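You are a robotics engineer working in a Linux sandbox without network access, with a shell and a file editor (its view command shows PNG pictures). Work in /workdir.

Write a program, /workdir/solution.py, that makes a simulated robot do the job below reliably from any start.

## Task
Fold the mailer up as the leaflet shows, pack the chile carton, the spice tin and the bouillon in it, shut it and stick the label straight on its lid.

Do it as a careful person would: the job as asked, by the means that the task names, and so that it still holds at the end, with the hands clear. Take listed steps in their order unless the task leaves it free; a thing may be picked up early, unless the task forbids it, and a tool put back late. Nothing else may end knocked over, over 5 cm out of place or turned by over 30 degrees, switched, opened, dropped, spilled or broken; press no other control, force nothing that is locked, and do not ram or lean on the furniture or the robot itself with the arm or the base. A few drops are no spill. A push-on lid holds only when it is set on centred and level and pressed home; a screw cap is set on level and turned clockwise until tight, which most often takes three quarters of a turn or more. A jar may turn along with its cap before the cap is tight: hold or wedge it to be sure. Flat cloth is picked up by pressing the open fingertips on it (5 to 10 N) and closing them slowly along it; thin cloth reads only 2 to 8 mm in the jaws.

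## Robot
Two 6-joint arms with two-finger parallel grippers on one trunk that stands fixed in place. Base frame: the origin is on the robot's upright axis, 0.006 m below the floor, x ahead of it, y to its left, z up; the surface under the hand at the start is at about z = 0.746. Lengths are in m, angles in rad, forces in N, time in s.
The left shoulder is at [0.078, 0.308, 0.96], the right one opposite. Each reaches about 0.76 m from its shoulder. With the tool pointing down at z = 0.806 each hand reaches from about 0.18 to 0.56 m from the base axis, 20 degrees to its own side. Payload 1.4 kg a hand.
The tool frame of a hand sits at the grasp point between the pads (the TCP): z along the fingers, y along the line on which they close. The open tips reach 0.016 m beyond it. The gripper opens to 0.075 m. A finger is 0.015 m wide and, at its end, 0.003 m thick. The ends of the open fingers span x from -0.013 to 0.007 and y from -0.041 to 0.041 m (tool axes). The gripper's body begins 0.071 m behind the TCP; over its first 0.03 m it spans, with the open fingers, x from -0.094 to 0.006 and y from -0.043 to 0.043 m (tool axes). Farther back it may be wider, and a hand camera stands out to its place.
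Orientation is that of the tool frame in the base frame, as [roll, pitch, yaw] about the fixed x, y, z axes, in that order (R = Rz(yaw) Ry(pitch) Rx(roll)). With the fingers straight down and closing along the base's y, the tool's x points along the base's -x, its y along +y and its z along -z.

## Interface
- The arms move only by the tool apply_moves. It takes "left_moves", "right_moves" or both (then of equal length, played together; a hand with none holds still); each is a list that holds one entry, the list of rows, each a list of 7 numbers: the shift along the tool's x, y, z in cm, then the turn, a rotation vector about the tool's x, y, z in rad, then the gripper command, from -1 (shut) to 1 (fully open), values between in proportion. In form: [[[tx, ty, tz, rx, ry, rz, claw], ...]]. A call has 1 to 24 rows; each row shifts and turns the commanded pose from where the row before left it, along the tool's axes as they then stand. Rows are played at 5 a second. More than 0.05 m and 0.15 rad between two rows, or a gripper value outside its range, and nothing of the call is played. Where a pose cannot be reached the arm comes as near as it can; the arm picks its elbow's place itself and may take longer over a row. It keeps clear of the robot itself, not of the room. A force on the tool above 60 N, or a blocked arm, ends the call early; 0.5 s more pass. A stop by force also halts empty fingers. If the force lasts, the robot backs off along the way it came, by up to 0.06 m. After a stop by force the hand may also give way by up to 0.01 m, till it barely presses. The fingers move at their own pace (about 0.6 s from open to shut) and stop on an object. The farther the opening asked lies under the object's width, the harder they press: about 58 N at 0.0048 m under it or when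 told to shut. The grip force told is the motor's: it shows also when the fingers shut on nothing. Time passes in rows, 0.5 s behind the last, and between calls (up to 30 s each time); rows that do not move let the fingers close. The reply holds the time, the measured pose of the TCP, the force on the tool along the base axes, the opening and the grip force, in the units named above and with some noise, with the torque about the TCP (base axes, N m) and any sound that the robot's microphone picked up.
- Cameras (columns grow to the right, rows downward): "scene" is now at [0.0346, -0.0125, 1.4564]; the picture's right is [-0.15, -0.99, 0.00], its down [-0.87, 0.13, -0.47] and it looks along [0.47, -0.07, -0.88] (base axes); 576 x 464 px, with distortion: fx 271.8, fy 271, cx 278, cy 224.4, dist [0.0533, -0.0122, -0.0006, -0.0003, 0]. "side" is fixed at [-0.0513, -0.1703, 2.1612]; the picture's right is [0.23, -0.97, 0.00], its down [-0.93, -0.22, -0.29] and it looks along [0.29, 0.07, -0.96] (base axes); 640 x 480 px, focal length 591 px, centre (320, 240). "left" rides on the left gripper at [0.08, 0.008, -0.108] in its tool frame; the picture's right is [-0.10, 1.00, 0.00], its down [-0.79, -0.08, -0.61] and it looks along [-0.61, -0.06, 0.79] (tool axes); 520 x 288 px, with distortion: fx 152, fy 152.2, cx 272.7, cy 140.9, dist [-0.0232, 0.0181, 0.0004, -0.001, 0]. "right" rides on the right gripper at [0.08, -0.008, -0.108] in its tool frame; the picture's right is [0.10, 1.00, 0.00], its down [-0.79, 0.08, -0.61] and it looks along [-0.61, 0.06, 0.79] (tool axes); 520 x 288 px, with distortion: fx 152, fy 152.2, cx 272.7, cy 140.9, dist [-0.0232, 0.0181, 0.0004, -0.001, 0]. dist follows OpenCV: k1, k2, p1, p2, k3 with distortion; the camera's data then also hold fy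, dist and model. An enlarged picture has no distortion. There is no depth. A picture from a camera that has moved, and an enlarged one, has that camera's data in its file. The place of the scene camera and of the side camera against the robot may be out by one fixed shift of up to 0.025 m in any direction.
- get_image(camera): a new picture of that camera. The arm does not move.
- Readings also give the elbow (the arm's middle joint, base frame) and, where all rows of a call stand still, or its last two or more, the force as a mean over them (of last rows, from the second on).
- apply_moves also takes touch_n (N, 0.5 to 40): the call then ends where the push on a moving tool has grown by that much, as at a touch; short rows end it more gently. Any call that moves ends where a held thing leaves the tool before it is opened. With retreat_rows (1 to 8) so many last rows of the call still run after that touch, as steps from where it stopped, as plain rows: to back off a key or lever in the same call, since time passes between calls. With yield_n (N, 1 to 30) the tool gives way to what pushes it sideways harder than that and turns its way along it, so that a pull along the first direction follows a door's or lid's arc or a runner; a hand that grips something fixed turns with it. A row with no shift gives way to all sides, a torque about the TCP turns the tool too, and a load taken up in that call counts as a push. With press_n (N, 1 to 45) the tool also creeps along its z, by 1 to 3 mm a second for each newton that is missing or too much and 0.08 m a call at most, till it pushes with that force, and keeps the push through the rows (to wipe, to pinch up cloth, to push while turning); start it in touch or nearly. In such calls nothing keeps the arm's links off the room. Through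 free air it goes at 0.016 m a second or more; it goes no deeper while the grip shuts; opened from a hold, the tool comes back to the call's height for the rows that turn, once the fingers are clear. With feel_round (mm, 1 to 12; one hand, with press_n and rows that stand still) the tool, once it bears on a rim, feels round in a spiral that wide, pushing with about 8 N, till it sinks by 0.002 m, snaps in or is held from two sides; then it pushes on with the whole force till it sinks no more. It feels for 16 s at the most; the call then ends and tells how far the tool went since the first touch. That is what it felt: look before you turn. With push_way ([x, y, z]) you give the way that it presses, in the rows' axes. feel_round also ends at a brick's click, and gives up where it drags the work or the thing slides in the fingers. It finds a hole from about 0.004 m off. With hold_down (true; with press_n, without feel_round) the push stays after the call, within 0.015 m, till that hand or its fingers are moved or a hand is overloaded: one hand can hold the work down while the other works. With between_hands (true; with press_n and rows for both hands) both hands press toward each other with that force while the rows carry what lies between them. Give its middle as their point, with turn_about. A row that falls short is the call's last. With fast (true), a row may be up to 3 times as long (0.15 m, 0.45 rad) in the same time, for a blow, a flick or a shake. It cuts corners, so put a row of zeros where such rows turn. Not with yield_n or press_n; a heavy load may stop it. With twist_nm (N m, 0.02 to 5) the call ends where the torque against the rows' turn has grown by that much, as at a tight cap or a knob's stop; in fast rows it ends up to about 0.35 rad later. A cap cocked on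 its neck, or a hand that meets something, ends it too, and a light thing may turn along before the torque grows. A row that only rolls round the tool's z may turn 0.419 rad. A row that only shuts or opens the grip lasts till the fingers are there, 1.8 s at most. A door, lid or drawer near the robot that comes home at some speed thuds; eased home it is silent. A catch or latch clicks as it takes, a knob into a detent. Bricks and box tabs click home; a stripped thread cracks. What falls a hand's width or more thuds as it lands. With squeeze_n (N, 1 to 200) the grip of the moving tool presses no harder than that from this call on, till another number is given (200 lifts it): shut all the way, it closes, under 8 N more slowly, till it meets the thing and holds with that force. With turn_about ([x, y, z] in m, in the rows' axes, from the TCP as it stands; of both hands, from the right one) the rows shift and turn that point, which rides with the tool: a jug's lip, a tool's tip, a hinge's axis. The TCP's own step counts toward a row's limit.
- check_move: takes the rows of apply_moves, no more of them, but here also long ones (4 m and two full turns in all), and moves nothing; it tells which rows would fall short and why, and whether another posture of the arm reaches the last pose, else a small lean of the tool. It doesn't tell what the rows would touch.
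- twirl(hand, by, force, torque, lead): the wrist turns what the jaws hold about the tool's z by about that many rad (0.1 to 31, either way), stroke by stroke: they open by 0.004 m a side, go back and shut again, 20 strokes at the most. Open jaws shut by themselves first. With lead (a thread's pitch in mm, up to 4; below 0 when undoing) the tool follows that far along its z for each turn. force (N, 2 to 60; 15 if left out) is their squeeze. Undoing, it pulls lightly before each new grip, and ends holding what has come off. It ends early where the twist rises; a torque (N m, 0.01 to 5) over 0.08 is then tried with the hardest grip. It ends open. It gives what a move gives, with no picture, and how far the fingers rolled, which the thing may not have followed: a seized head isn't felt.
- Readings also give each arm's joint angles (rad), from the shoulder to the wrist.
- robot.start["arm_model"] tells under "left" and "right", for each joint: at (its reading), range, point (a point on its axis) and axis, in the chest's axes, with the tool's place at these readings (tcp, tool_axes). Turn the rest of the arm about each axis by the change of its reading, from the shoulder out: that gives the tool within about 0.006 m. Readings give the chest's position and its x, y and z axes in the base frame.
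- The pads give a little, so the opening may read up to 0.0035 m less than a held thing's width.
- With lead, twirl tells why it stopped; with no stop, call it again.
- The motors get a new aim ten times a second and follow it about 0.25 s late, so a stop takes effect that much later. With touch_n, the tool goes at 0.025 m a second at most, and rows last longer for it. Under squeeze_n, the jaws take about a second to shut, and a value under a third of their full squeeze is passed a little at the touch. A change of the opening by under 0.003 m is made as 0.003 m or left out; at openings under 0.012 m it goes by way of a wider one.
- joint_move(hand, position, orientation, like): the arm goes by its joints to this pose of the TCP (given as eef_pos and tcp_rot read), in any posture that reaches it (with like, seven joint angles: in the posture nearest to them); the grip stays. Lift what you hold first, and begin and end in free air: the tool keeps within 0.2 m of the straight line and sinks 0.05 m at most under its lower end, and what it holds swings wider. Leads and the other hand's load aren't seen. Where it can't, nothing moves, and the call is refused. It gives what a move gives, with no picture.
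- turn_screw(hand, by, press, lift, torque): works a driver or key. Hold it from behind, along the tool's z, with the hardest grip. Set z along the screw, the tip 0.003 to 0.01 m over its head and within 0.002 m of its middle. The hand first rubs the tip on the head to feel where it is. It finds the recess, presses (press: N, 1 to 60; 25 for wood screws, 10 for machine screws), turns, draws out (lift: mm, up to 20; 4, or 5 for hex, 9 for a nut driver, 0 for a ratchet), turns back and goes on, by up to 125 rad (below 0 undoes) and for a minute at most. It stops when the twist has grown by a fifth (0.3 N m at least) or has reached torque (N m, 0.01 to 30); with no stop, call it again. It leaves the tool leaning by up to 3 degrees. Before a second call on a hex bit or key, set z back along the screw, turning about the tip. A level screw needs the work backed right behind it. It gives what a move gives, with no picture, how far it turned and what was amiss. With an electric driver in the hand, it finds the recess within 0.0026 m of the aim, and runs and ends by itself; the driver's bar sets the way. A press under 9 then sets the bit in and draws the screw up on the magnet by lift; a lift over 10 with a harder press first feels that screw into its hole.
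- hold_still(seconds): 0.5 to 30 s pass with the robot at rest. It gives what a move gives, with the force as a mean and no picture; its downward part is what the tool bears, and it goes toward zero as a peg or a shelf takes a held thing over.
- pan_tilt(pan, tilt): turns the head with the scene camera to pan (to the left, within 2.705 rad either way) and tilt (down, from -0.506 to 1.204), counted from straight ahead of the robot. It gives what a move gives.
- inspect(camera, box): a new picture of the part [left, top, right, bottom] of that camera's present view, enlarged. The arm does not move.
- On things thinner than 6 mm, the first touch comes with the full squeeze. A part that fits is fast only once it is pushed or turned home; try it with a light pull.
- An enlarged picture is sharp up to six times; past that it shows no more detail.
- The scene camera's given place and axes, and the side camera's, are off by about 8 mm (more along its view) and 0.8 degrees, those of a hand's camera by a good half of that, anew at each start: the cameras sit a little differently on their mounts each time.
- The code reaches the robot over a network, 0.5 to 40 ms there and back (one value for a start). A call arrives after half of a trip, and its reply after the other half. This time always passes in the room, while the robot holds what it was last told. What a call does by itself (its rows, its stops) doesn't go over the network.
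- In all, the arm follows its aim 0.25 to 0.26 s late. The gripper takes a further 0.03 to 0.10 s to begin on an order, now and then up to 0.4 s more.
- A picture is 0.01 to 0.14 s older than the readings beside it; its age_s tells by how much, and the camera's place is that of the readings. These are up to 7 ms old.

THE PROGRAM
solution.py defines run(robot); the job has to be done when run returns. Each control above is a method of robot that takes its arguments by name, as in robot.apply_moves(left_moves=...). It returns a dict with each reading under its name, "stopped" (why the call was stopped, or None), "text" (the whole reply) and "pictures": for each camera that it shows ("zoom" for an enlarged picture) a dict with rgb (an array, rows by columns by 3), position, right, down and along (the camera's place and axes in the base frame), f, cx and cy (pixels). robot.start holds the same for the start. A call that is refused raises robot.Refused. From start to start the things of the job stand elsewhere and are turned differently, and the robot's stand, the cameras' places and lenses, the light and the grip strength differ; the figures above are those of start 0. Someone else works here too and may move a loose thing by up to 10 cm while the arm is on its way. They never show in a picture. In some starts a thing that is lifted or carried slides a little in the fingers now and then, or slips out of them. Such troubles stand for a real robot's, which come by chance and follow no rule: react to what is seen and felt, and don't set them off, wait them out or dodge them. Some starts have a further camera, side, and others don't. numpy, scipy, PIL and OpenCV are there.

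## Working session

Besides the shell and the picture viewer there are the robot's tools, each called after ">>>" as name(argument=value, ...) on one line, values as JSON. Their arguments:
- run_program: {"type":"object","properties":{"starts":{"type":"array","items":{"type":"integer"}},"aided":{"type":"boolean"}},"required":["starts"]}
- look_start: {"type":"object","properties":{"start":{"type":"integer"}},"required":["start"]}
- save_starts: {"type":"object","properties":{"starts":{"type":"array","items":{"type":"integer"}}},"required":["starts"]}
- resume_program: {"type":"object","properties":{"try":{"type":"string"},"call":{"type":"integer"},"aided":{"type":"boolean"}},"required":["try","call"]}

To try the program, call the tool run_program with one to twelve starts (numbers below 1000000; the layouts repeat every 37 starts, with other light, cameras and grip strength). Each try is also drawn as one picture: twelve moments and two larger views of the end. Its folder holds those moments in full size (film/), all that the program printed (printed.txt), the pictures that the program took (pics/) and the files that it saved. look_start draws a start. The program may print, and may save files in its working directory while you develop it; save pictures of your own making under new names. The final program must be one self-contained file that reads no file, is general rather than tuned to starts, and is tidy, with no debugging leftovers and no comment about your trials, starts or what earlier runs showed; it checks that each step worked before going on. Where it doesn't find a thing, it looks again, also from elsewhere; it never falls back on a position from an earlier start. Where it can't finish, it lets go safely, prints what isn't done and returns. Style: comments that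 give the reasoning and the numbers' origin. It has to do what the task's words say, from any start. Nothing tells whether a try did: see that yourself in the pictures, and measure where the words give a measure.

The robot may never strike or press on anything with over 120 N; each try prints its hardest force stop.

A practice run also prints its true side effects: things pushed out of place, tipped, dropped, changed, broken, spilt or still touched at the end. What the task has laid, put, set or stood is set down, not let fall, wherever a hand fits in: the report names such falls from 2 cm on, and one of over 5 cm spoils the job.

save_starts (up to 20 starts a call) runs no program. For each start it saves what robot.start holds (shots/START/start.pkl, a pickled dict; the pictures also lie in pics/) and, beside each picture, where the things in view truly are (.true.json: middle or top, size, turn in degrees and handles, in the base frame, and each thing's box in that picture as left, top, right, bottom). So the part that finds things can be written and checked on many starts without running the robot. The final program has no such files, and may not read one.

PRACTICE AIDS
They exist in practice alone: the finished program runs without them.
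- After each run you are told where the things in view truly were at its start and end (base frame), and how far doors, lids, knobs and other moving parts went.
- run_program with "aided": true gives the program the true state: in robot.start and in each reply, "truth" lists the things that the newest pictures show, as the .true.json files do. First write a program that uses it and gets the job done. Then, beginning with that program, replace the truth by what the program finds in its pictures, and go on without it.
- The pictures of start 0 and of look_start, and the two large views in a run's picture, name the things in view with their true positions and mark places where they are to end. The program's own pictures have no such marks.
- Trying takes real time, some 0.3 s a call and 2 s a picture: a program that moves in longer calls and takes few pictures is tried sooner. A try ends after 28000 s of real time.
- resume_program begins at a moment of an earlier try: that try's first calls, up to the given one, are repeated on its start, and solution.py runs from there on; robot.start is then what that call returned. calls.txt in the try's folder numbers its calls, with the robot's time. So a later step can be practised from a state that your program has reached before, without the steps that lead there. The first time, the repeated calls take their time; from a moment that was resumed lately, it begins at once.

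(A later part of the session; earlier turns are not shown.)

```bash
cd /workdir && ls && wc -l src/*
```

```text
dev.py
devgeo.py
dry
exp
last
lg
lq
mk
old
pics
pr
runs
shots
sm
solution.py
src
start0
tk
tmp
   131 src/10_kin.py
   239 src/15_arm.py
   142 src/20_see.py
   126 src/25_blank.py
    91 src/30_mailer.py
   180 src/35_plan.py
   186 src/40_eyes.py
   198 src/45_move.py
   203 src/47_job.py
    97 src/48_slide.py
   178 src/49_packs.py
   122 src/49_place.py
   428 src/50_fold.py
   177 src/60_lid.py
   159 src/65_label.py
    17 src/70_run.py
  2674 total
```

```bash
cd /workdir && cat sm lq lg; W=170 N=8 ./sm
```

```text
#!/bin/bash
# ./sm [run]: one summary paragraph for each start of the newest run
r=${1:-$(ls -d runs/* | tail -1 | sed 's/runs.//;s/_.*//')}
for d in runs/${r}_*; do echo "## $d: $(grep "^==\|^>>\|^FAIL\|^place\|^easiest\|strain\|^!!" $d/log.txt | sed 's/^== \([a-z_]*\) call \([0-9]*\).*/[\1 \2]/;s/While trying to //;s/the commanded pose is now the measured one//;s/travel strain/T/' | cut -c1-${W:-130} | uniq | tr '\n' ';' | cut -c1-${N:-1500})"; done
#!/bin/bash
# as lg, without empty travels and the packs
W=400 ./lg "$@" | sed 's/ \(CAR\|TIN\|BOU\)[-0-9,\/]*//g' | grep -v "travel |\s*$" | cut -c1-${W:-150}
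#!/bin/bash
# ./lg start from to : log lines of the newest run of that start between two call numbers
d=$(ls -d runs/*start$1 | tail -1); awk -v a=$2 -v b=${3:-9999} '{for(i=1;i<=2;i++) if($i ~ /^[0-9]+$/){n=$i;break}} n>=a && n<=b' $d/log.txt | cut -c1-${W:-150}
## runs/082_start12: [getting
## runs/082_start16: [getting
## runs/082_start19: [getting
## runs/082_start2: [getting
## runs/082_start21: [getting
## runs/082_start23: [getting
## runs/082_start25: [getting
## runs/082_start26: [getting
## runs/082_start28: [getting
## runs/082_start33: [getting
## runs/082_start34: [getting
## runs/082_start35: [getting
```

```bash
cd /workdir && W=120 N=1100 ./sm
```

```text
## runs/082_start12: [getting_ready 101];place 38,13,-82;>> bring the mailer within reach: no two opposite edges are within reach.;FAIL Trouble('could not bring the mailer within reach') phases:2821 front_wall:2296 making_room:1889 insist:1410;
## runs/082_start16: [getting_ready 106];place 40,6,-88;[front_wall 174];T attempt l 0,43,43 table:43;[back_wall 223];place 41,6,-88;[ears 273];!! 307 squeeze heard: click, click;place 41,1,-88;!! 341 squeeze heard: click, click;[sides 348];T put_in l 0,37,37 lid:16 tuck:18;T insist l 39,39,0;[packing 429];place 41,0,-88;!! 500 play the right forearm leant on something, up to 8 N;!! 501 play the right forearm leant on something, up to 6 N;[lid_flaps 517];[shutting 582];>> The label has stayed on the feeder.;[labelling 645];
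## runs/082_start19: [getting_ready 102];place 40,4,-88;place 41,4,-88;place 40,4,-88;[front_wall 230];place 41,4,-88;>> fold the back wall: could not bring the mailer within reach.;FAIL Trouble('could not fold the back wall') phases:2821 back_wall:2304 fold_in_turn:1971 insist:1410;
## runs/082_start2: [getting_ready 105];place 40,12,-88;[front_wall 173];T attempt l 0,43,43 table:43;[back_wall 227];[ears 283];!! 318 squeeze heard: click, click;place 41,9,-88;!! 365 squeeze heard: click, click;[sides 372];T put_in l 0,30,30 lid:12 tuck:13;easiest r pack_pick 26,6,0 plate:29;easiest r pack_pick -30,8,0 plate:5;!! 446 set_aside stopped in row 7 (right hand): the held thing left the tool; ;>> pack the bouillon: stopped in row 7 (right hand): the held thing left the tool; .;easiest r pack_pick 26,4,0 label feeder:7;>> pack the bouillon: the fingers have missed the bouillon.;FAIL Trouble('the bouillon is not to be seen') phases:2821 packing:1768 insist:1401 is_packed:1760 find:1352;
## runs/082_start21: [getting_ready 112];place 41,0,-88;[front_wall 203];T attempt l 0,58,58 table:49;[back_wall 256];[ears 329];!! 363 squeeze heard: click, click;!! 395 squeeze heard: click, click;[sides 402];T put_in l 0,36,36 lid:15 tuck:17;[packing 488];!! 512 play the left forearm leant on something, up to 7 N;!! 513 play the left forearm leant on something, up to 6 N;[lid_flaps 559];!! 590 guided stopped in row 5 (left hand): the held thing left the tool; ;[shutting 617];easiest r label_transfer -19,38,38 reach:22;[labelling 680];
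## runs/082_start23: [getting_ready 104];place 41,4,-88;[front_wall 187];T attempt l 0,46,46 table:44;[back_wall 236];[ears 288];FAIL Trouble('could not fold the right outer wall and the back wall') phases:2821 sides:2314 fold_in_turn:1971 insist:14;
## runs/082_start25: [getting_ready 103];place 40,16,-88;>> fold the front wall: the finger has slipped off.;[front_wall 244];>> lift the back wall: could not bring the mailer within reach.;FAIL Trouble('could not lift the back wall') phases:2821 back_wall:2303 insist:1410;
## runs/082_start26: [getting_ready 101];place 41,3,-88;place 41,1,-88;[front_wall 186];T attempt l 0,47,47 table:47;[back_wall 235];[ears 286];!! 320 squeeze heard: click, click;place 41,0,-88;!! 355 squeeze heard: click, click;[sides 362];T put_in l 0,45,45 lid:19 tuck:22;T insist l 47,47,0;T put_in l 0,36,36 lid:17 tuck:18;easiest l pack_pick 26,-2,0 Ro:5 Rt:5;>> pack the bouillon: the fingers have missed the bouillon.;easiest l pack_pick 26,-1,0 Ro:4 Rt:4;T put_in l 0,53,53 lid:26 tuck:27;T insist l 67,67,0;[packing 461];!! 532 play the right forearm leant on something, up to 6 N;!! 533 play the right forearm leant on something, up to 5 N;[lid_flaps 549];[shutting 613];easiest r label_transfer -15,75,31 plate:47;easiest r label_transfer -25,75,40 plate:40;easiest l label_transfer -70,75,46 plate:47;easiest r label_transfer -25,75,40 plate:40;T take_label r 0,40,40 plate:40;!! 635 take_label right hand out of reach, approached as far as the arm can: row 1 (row 1: the arm would meet the robot';>> lay the label on the lid: out of reach.;T insist r 45,45,0;easiest r label_transfer -25,75,40 plate:45;easi
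## runs/082_start28: [getting_ready 102];place 42,10,-88;>> move the chile carton out of the way: the chile carton has moved.;place 41,10,-88;[front_wall 186];place 42,9,-88;T attempt l 0,40,40 table:40;[back_wall 236];place 41,7,-88;place 42,9,-88;[ears 288];place 41,10,-88;place 40,10,-88;FAIL Trouble('could not fold the right outer wall and the back wall') phases:2821 sides:2314 fold_in_turn:1971 insist:14;
## runs/082_start33: [getting_ready 103];place 43,24,-76;easiest l pack_pick -30,10,0 plate:8;>> move the spice tin out of the way: there is no free place for the spice tin.;easiest l pack_pick -30,10,0 plate:8;>> move the spice tin out of the way: there is no free place for the spice tin.;easiest l pack_pick -30,10,0 plate:8;>> move the spice tin out of the way: there is no free place for the spice tin.;easiest l pack_pick -30,10,0 plate:8;>> move the spice tin out of the way: there is no free place for the spice tin.;easiest l pack_pick -30,10,0 plate:8;>> move the spice tin out of the way: there is no free place for the spice tin.;>> bring the mailer within reach: could not move the spice tin out of the way.;easiest l pack_pick -30,10,0 plate:8;>> move the spice tin out of the way: there is no free place for the spice tin.;easiest l pack_pick -30,10,0 plate:8;>> move the spice tin out of the way: there is no free place for the spice tin.;easiest l pack_pick -30,10,0 plate:8;>> move the spice tin out of the way: there is no free place for the spice tin.;easiest l pack_pick -30,10,0 plate:8;>> move the 
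## runs/082_start34: [getting_ready 100];place 41,9,-88;place 41,7,-88;[front_wall 185];T attempt l 0,42,42 table:42;[back_wall 235];[ears 288];!! 320 squeeze heard: click, click;place 41,0,-88;!! 362 squeeze heard: click, click;[sides 369];easiest l pack_pick 26,-6,0 plate:75;[packing 469];easiest r flap_turn 84,32,20 reach:7;!! 519 play the right forearm leant on something, up to 4 N;!! 520 play the right forearm leant on something, up to 6 N;[lid_flaps 557];!! 598 guided stopped in row 1 (right hand): the held thing left the tool; ;[shutting 624];[labelling 667];
## runs/082_start35: [getting_ready 111];place 41,-6,-88;[front_wall 178];T attempt l 0,53,53 table:48;[back_wall 230];[ears 302];FAIL Trouble('could not fold the right outer wall and the back wall') phases:2821 sides:2314 fold_in_turn:1971 insist:14;
```

```bash
cd /workdir && cat src/45_move.py src/47_job.py
```

```text
# ------------------------------------------------------------ planned moves

NO_PUSH = np.zeros(3)


def is_firm(push):
    return push is not None and np.linalg.norm(push) > 5


def moved(steps, shift):
    return [Step(shifted(step.pose, shift), step.push, step.opening, step.rows, step.folds) for step in steps]


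class Manoeuvre:
    """Steps for one arm that depend on some settings, each (preferred, least, most), which planning may vary."""

    def __init__(self, arm, make, touch={}, **free):
        self.arm, self.make, self.touch, self.free = arm, make, touch, free
        self.settings, self.performed = None, False

    def steps(self):
        return self.make(**self.settings)


class Mover:
    """Plans and plays moves that keep clear of the room and of the other arm."""

    def __init__(self, hands, room):
        self.hands, self.room, self.mailer = hands, room, room.mailer
        self.left, self.right = hands.left, hands.right
        self.steadying = None       # the arm that last held the mailer for the other

    def other(self, arm):
        return self.left if arm is self.right else self.right

    def balls_of(self, arm, steps=None):
        """The balls that cover an arm along some steps, or else as it stands: in its true and in its commanded postures."""
        states = [(arm.roughly(step.pose)[0], step.push) for step in steps or ()] or [(arm.aim, arm.push)]
        real, commanded = [q for q, _ in states], [q + arm.lead_for(q, push) for q, push in states if is_firm(push)]
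        return [np.reshape([arm_balls(arm, q) for q in postures], (-1, len(BALL_RADII), 3)) for postures in (real, commanded)]

    def strains(self, arm, steps, touch={}, beside=None):
        """The worst strains along some steps. `beside` are steps that the other arm takes meanwhile or later."""
        other, opening, worst = self.other(arm), (arm.claw + 1) * 0.0375, {}
        others = self.balls_of(other, beside)
        swept = [flap for step in beside or () if step.folds for flap in raised_flaps(self.mailer, step.folds)]
        for step in steps:
            opening = opening if step.opening is None else step.opening
            q, margin = arm.roughly(step.pose)
            flaps = raised_flaps(self.mailer, step.folds) + (swept if step is steps[-1] else [])
            strains = self.room.strains(arm, step.pose, q, opening, flaps, others, touch)
            if is_firm(step.push):
                # The robot checks its commanded posture, which under a firm push is well off the true one.
                strains |= self.room.body_strains(arm_balls(arm, q + arm.lead_for(q, step.push)), others, real=False)
            for name, strain in (strains | {"reach": 150 * max(0.12 - margin, 0)}).items():
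                worst[name] = max(worst.get(name, 0), strain)
        return worst

    def plan(self, manoeuvre, beside=None):
        """Choose a manoeuvre's settings; gives the strain that is left."""
        def cost(settings):
            return sum(self.strains(manoeuvre.arm, manoeuvre.make(**settings), manoeuvre.touch, beside).values())

        manoeuvre.settings = search(cost, manoeuvre.free, manoeuvre.settings)
        return cost(manoeuvre.settings)

    def easiest(self, manoeuvres):
        strains = {manoeuvre: self.plan(manoeuvre) for manoeuvre in manoeuvres}
        best = min(strains, key=lambda manoeuvre: strains[manoeuvre] + reluctance(manoeuvre.free, manoeuvre.settings))
        return strains[best], best

    def steps_for(self, manoeuvre, beside=None):
        self.plan(manoeuvre, beside)
        return manoeuvre.steps()

    def rest_pose(self, arm):
        return frame(pointing(-EZ, -EX), (0.3, -arm.sign * 0.36, self.room.table + 0.2))

    def way_strains(self, arm, postures, opening):
        """The strains all along a way through some postures."""
        flaps, others = raised_flaps(self.mailer), self.balls_of(self.other(arm))
        passed = [q for a, b in zip(postures, postures[1:]) for q in np.linspace(a, b, int(np.abs(b - a).max() / 0.06) + 2)]
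        poses = [arm.chain.pose(q + arm.offsets) @ TIP for q in passed]
        lowest = min(poses[0][2, 3], poses[-1][2, 3], self.room.table + 0.04) - 5 * MM
        return np.array([max(lowest - pose[2, 3], 0) / MM + sum(self.room.strains(arm, pose, q, opening, flaps, others, load=arm.load).values())
                         for pose, q in zip(poses, passed)])

    def clear_way(self, arm, pose, opening):
        """The postures to pass on the way to a pose. Plain ways are tried first, then ways over random places near
        both ends, and then the best one is varied, till no part of it is tighter than its ends."""
        def allowed(q):
            return np.clip(q, *(arm.chain.limits + (0.12, -0.12)).T)

        def aside(at, back=0.09, shift=(0, 0, 0)):
            return allowed(arm.roughly(shifted(at @ frame(pos=-back * EZ), shift))[0])

        def anywhere(at):
            return aside(at, random.uniform(0, 0.12), random.uniform((-0.08, -0.1, 0), (0.03, 0.1, 0.12)))

        def ways():
            over = [aside(end, 0, (max(here[2, 3], pose[2, 3]) + 0.025 - end[2, 3]) * EZ) for end in (here, pose)]
            yield from ([], over, [aside(pose)], [aside(here)], [aside(here), aside(pose)], [aside(here), home, aside(pose)])
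            yield from ([anywhere(here), *[home][:count % 2], anywhere(pose)] for count in range(20))
            yield from ([allowed(q + random.normal(0, 0.15, 6) * (random.random() < 0.6)) for q in best or [home]] for _ in range(80))

        here, home, random = arm.goal, arm.roughly(self.rest_pose(arm))[0], np.random.default_rng(0)
        least, best = np.inf, None
        for way in (way for way in ways() if all(arm.chain.solve(arm.chain.pose(q))[1] > 0.05 for q in way)):
            strains = self.way_strains(arm, [arm.aim, *way, arm.roughly(pose)[0]], opening)
            if np.all(strains < 2 + np.maximum(np.minimum.accumulate(strains), np.minimum.accumulate(strains[::-1])[::-1])):
                return way
            if strains @ strains + 5 * len(strains) < least:
                least, best = strains @ strains + 5 * len(strains), way
        return best

    def travel(self, arm, pose, opening=None, rest=0):
        """Go through free air to a pose."""
        way = self.clear_way(arm, pose, max(arm.width, (arm.claw + 1) * 0.0375, opening or 0))
        self.move(arm, [Step(via, opening=opening) for via in (*map(arm.true_pose, way), pose)], pace=0.04, by_joints=True, rest=rest)

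    def reach(self, arm, step):
        self.travel(arm, step.pose, step.opening, rest=1)
        if np.linalg.norm(arm.pose[:3, 3] - arm.goal[:3, 3]) > 0.015:
            raise Trouble(f"something is in the {arm.side} hand's way")

    def parked(self, arm):
        return np.allclose(arm.goal, self.rest_pose(arm), atol=0.03)

    def park(self, *arms):
        for arm in arms:
            if not self.parked(arm):
                self.travel(arm, self.rest_pose(arm), rest=2)

    def let_go(self, arm):
        opened = [Step(arm.goal, opening=arm.width + 0.028, rows=4)] * arm.holding
        lifted = Step(shifted(arm.goal, (0.085 if arm.holding else 0.03) * EZ), rows=2)
        self.hands.move({arm: [Step(arm.goal, NO_PUSH, rows=3), *opened, lifted]}, rest=0)
        arm.holding = False

    def withdraw(self, *arms):
        """Let go and park; a hand that holds the mailer down goes last. An arm that is stopped tries again after the other."""
        for arm in 3 * sorted(arms, key=lambda arm: arm is self.steadying):
            if not self.parked(arm):
                self.let_go(arm)
                with suppress(Trouble):
                    self.park(arm)
        if not all(map(self.parked, arms)):
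            raise Trouble("the arms cannot get clear")

    def move_both(self, paths, **options):
        if min(arm.roughly(step.pose)[1] for arm, steps in paths.items() for step in steps) < -0.08:
            raise Trouble("that is out of reach")
        stopped = self.hands.move(paths, **options)
        if stopped:
            self.room.caution += 5 * MM * ("meet" in stopped or "reach" in stopped)
            raise Trouble(stopped)

    def move(self, arm, steps, **options):
        self.move_both({arm: steps}, **options)

    def rub(self, steps):
        """Take one step with card sliding between the fingers, which the robot takes for a lost load and stops."""
        for _ in range(4):
            try:
                return self.move_both({arm: [step] for arm, step in steps.items()})
            except Trouble as trouble:
                if "left the tool" not in str(trouble):
                    raise

    def bear_on(self, steps, ways, leads):
        """Take a step with one or both arms against springs of uncertain force. The arms are soft, so each aims
        ahead by its lead; that grows here as long as the hand is found off along one of its ways."""
        for _ in range(4):
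            self.rub({arm: moved([step], leads.setdefault(arm, np.zeros(3)))[0] for arm, step in steps.items()})
            short = {arm: ways[arm] @ (step.pose - arm.pose)[:3, 3] for arm, step in steps.items()}
            off = [arm for arm in steps if np.abs(short[arm]).max() > 2.8 * MM]
            if not off:
                break
            for arm in off:     # correcting all of it would make the joints hunt
                leads[arm] = np.clip(leads[arm] + 0.7 * np.clip(short[arm], -9 * MM, 9 * MM) @ ways[arm], -0.028, 0.028)
        for step in steps.values():
            self.mailer.angles |= step.folds or {}

    def perform(self, manoeuvre):
        first, *steps = self.steps_for(manoeuvre)
        self.reach(manoeuvre.arm, first)
        self.move(manoeuvre.arm, steps, rest=0)
        manoeuvre.performed = True
        self.park(manoeuvre.arm)

    def grip(self, arm, force):
        arm.claw, arm.holding = -1.0, True
        self.move(arm, [Step(arm.goal, rows=5)], squeeze_n=force)

    def wait(self, seconds):
        self.hands.robot.hold_still(seconds=seconds)


# ---------------------------------------------- keeping track of the things

ROUGH_TABLE = 0.742     # from the robot's description, to about 0.01 m; the calibration measures it


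class Job(Mover):
    """Moves the arms, and keeps up what is known of the mailer and of the things around it."""

    def __init__(self, robot):
        super().__init__(Hands(robot), Room(Mailer(frame(pos=ROUGH_TABLE * EZ)), ROUGH_TABLE))
        self.eyes = Eyes(self.hands, self.room)
        self.covered = set()        # creases that no longer show
        self.hiding = []            # the corners, in its frame, of things that lie in or on the mailer
        self.seen_angles = dict(self.mailer.angles)
        self.work_place = None      # the pose in which the blank is to be folded

    def lookouts(self):
        """Cameras to look with (None is the head's): as they stand, and then with each hand somewhere else."""
        yield from (None, self.left, self.right)
        for shift in ((0.02, 0.2, 0), (0.14, -0.04, 0), (-0.02, -0.1, 0.03)):
            for arm in (self.left, self.right):
                self.travel(arm, shifted(self.rest_pose(arm), np.multiply(shift, (1, arm.sign, 1))))
                yield from (None, arm)

    def recheck(self, name, camera=None, thing=None):
        """Look closely where a thing is thought to be, and tell whether it is there; None if that place is hidden."""
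        new, thing = thing is not None, thing or self.room.things[name]
        least = 0.87 if name not in PACKS else 0.75 if new else 0.62
        view = self.eyes.view(camera, thing.corners(0.03), [name])
        if name in PACKS:
            shown, (match, pose) = share_shown(view, thing), fit_pack(view, name, thing)
        else:
            shown, (match, pose) = share_shown(view, thing.label()), fit_feeder(view, thing, new)
        found = bool(match > least) if shown > 0.6 else None
        if found:
            self.room.things[name] = type(thing)(pose, 2 * thing.half)
        return found

    def has_moved(self, name, camera=None):
        before = self.room.things[name].corners()
        return self.recheck(name, camera) is False or np.abs(self.room.things[name].corners() - before).max() > 0.01

    def update(self, name):
        """Find a thing anew unless the first camera that shows its place shows it there."""
        sightings = (self.recheck(name, camera) for camera in (None, self.right, self.left))
        if name not in self.room.things or not next((found for found in sightings if found is not None), True):
            self.find(name)
            self.park(self.left, self.right)

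    def find(self, name):
        """Find a pack or the feeder, wherever it is."""
        if name in self.room.things and self.recheck(name):
            return
        for camera in self.lookouts():
            view = self.eyes.view(camera, wanted=[name])
            score, thing = seek_pack(view, self.room.table, name, PACKS[name]) if name in PACKS else seek_feeder(view, self.room.table)
            if score > 0.25 and self.recheck(name, camera, thing) and (camera is None or self.recheck(name) is not False):
                return
        raise Trouble(f"the {name} is not to be seen")

    def find_leaflet(self):
        """It only has to be kept clear of: if it does not show, it is not where the hands work."""
        sightings = []
        for camera in (None, self.right):
            view = self.eyes.view(camera, wanted=["leaflet"])
            view.open *= 1 - cv2.dilate(view.paint(self.mailer.looks(view.pose[:3, 3])), np.ones((9, 9)))
            sightings.append(seek_leaflet(view, self.room.table))
        score, leaflet = max(sightings, key=lambda sighting: sighting[0])
        if score > 0.33:
            self.room.things["leaflet"] = leaflet

    def look(self, expected={}):
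        """Measure the mailer's place and creases. `expected` are the angles of those that were just worked.
        From above alone, heights are uncertain: so parked hands also look, from the sides."""
        mailer = self.mailer
        mailer.angles |= expected
        standing = {flap.name for flap in raised_flaps(mailer)} | set(expected)
        creases = [name for name in PANELS if name in standing - self.covered and "wall top" not in name]
        unsure = [name for name in creases if name in expected or expected and "wing" in name]      # a touch will turn a wing
        cameras = [None] + [arm for arm in (self.left, self.right) if creases and self.parked(arm)]
        before = {name: self.seen_angles[name] for name in creases}
        for count, guess in enumerate(Mailer(mailer.pose, mailer.angles | angles) for angles in ({}, {}, before)):
            if count:
                guess.pose = seek_mailer(self.eyes.view(), guess, (place_of(guess.pose), (0.15, 0.15, 60 * DEG)))[1]
            space = around(np.vstack([guess.corners(), Mailer(guess.pose, guess.angles | before).corners()]), 0.03)
            views = [self.eyes.view(camera, space) for camera in cameras]
            for view in views:
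                view.open *= 1 if view is views[0] else 0.6     # the hands' places are known less well
                for corners in self.hiding:
                    view.open *= 1 - view.paint([(carry(guess.pose, corners), 1)])
            match, seen = fit_mailer(views, guess, creases, unsure)
            if match > 0.85:
                mailer.pose, mailer.angles, self.seen_angles = seen.pose, seen.angles, dict(seen.angles)
                return
        raise Trouble("the mailer does not look as it should")

    def look_if_still(self):
        """Look again once a hand has arrived: someone may have moved the mailer meanwhile."""
        before = self.mailer.pose
        self.look()
        if np.linalg.norm(place_of(inverse(before) @ self.mailer.pose) * (1, 1, 0.1)) > 0.012:
            raise Trouble("the mailer has moved")


def insist(job, what, done, act, creases=(), tries=3):
    """Do a step, and again as long as the pictures do not show it done. `creases` are those that it may move."""
    for _ in range(tries):
        if done():
            return
        try:
            act()
        except Trouble as trouble:
            print(f"While trying to {what}: {trouble}.")
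        job.withdraw(job.left, job.right)
        job.look({name: job.mailer.angles[name] for name in creases})
    if not done():
        raise Trouble(f"could not {what}")


def survey(job):
    """Find everything roughly, with the hands out of the view."""
    job.hands.move({arm: Step(job.rest_pose(arm), opening=0) for arm in (job.left, job.right)}, pace=0.04, by_joints=True)
    job.hands.robot.pan_tilt(pan=0, tilt=1.05)
    job.wait(1)
    for camera in job.lookouts():
        score, job.mailer.pose = seek_mailer(job.eyes.view(camera), job.mailer, ANYWHERE)
        if score > 0.65:
            break
    else:
        raise Trouble("the flat mailer is not to be seen")
    job.find_leaflet()
    job.find("label feeder")
    job.park(job.left, job.right)


def viewing_poses(job, arm, count):
    """Poses of a hand, as varied as those it will work in, from which its camera sees much of the blank's outline."""
    random, poses = np.random.default_rng(1), []
    outline, view = carry(job.mailer.pose, EDGE_POINTS), job.eyes.view(arm)
    for _ in range(4000):
        along = np.multiply(random.uniform((-0.5, -0.4, -1), (0.8, 1, -1)), (1, arm.sign, 1))
        at = random.uniform((0.27, -0.24, 0.065), (0.54, 0.03, 0.13)) * (1, arm.sign, 1) + job.mailer.pose[:3, 3] * (0, 0.6, 1)
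        pose = frame(pointing(along, turn(EZ, arm.sign * random.uniform(-1.2, 2.4)) @ -EX), at)
        shown = view.shows(view.project(outline, pose @ arm.mount), 10) & (np.linalg.norm(outline - at, axis=1) < 0.32)
        if shown.sum() > 130 and sum(job.strains(arm, [Step(pose)]).values()) == 0:
            poses.append(pose)
        if len(poses) == count:
            break
    return poses


def photograph_blank(job, arm):
    """Shots of the blank for fit_errors, and where the fingers' end shows in them."""
    poses, shots, views, correction = viewing_poses(job, arm, 18), [], [], NO_MOVE
    while poses:
        job.travel(arm, poses.pop(np.argmin([np.abs(arm.roughly(pose)[0] - arm.aim).max() for pose in poses])), rest=2)
        view = job.eyes.view(arm)
        view.pose = view.told @ correction
        views.append(view)
        spread = locate_camera(view, job.mailer)
        if spread is not None:
            correction = inverse(view.told) @ view.pose
            shots.append((arm, arm.q, arm.way, inverse(job.mailer.pose) @ view.pose, spread))
    job.park(arm)
    if len(shots) < 10:
        raise Trouble(f"the {arm.side} camera does not show the flat mailer clearly")
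    corner = np.array([5.5, 0, -0.5]) * MM      # the fingers' foremost point as the camera sees them
    return shots, (corner, view.ray(finger_apex(views, view.project(corner, arm.mount))))


def calibrate(job):
    """The fingertips are up to 20 mm from where they are read, and the card's edge is 3 mm high. So the flat blank serves
    as a pattern to measure the errors of both arms and of the head's camera."""
    mailer, arms = job.mailer, (job.left, job.right)
    job.look()
    before = mailer.corners()
    taken = {arm: photograph_blank(job, arm) for arm in arms}
    job.look()
    if np.abs(mailer.corners() - before).max() > 2 * MM:
        raise Trouble("the mailer was moved while it served as a pattern")
    measured = fit_errors([shot for arm in arms for shot in taken[arm][0]], mailer.pose, {arm: taken[arm][1] for arm in arms})
    mailer.pose, job.eyes.fix = measured, measured @ inverse(mailer.pose) @ job.eyes.fix
    for arm in arms:
        arm.goal = arm.true_pose(arm.aim, arm.way)
    view = job.eyes.view(points=around(mailer.corners(), 0.02))
    if locate_camera(view, mailer) is None:
        raise Trouble("the head's camera does not show the flat mailer clearly")
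    job.eyes.fix = view.pose @ inverse(job.eyes.whole["scene"].told)
    table = mailer.pose[2, 3] - CARD / 2
    for thing in job.room.things.values():
        thing.pose = shifted(thing.pose, (table - job.room.table) * EZ)
    job.room.table, job.room.slack = table, 0


def getting_ready(job):
    survey(job)
    insist(job, "measure the arms' errors", lambda: job.room.slack == 0, lambda: calibrate(job))
    job.find_leaflet()
    for name in ("label feeder", *PACKS):
        job.find(name)
    job.park(job.left, job.right)
```

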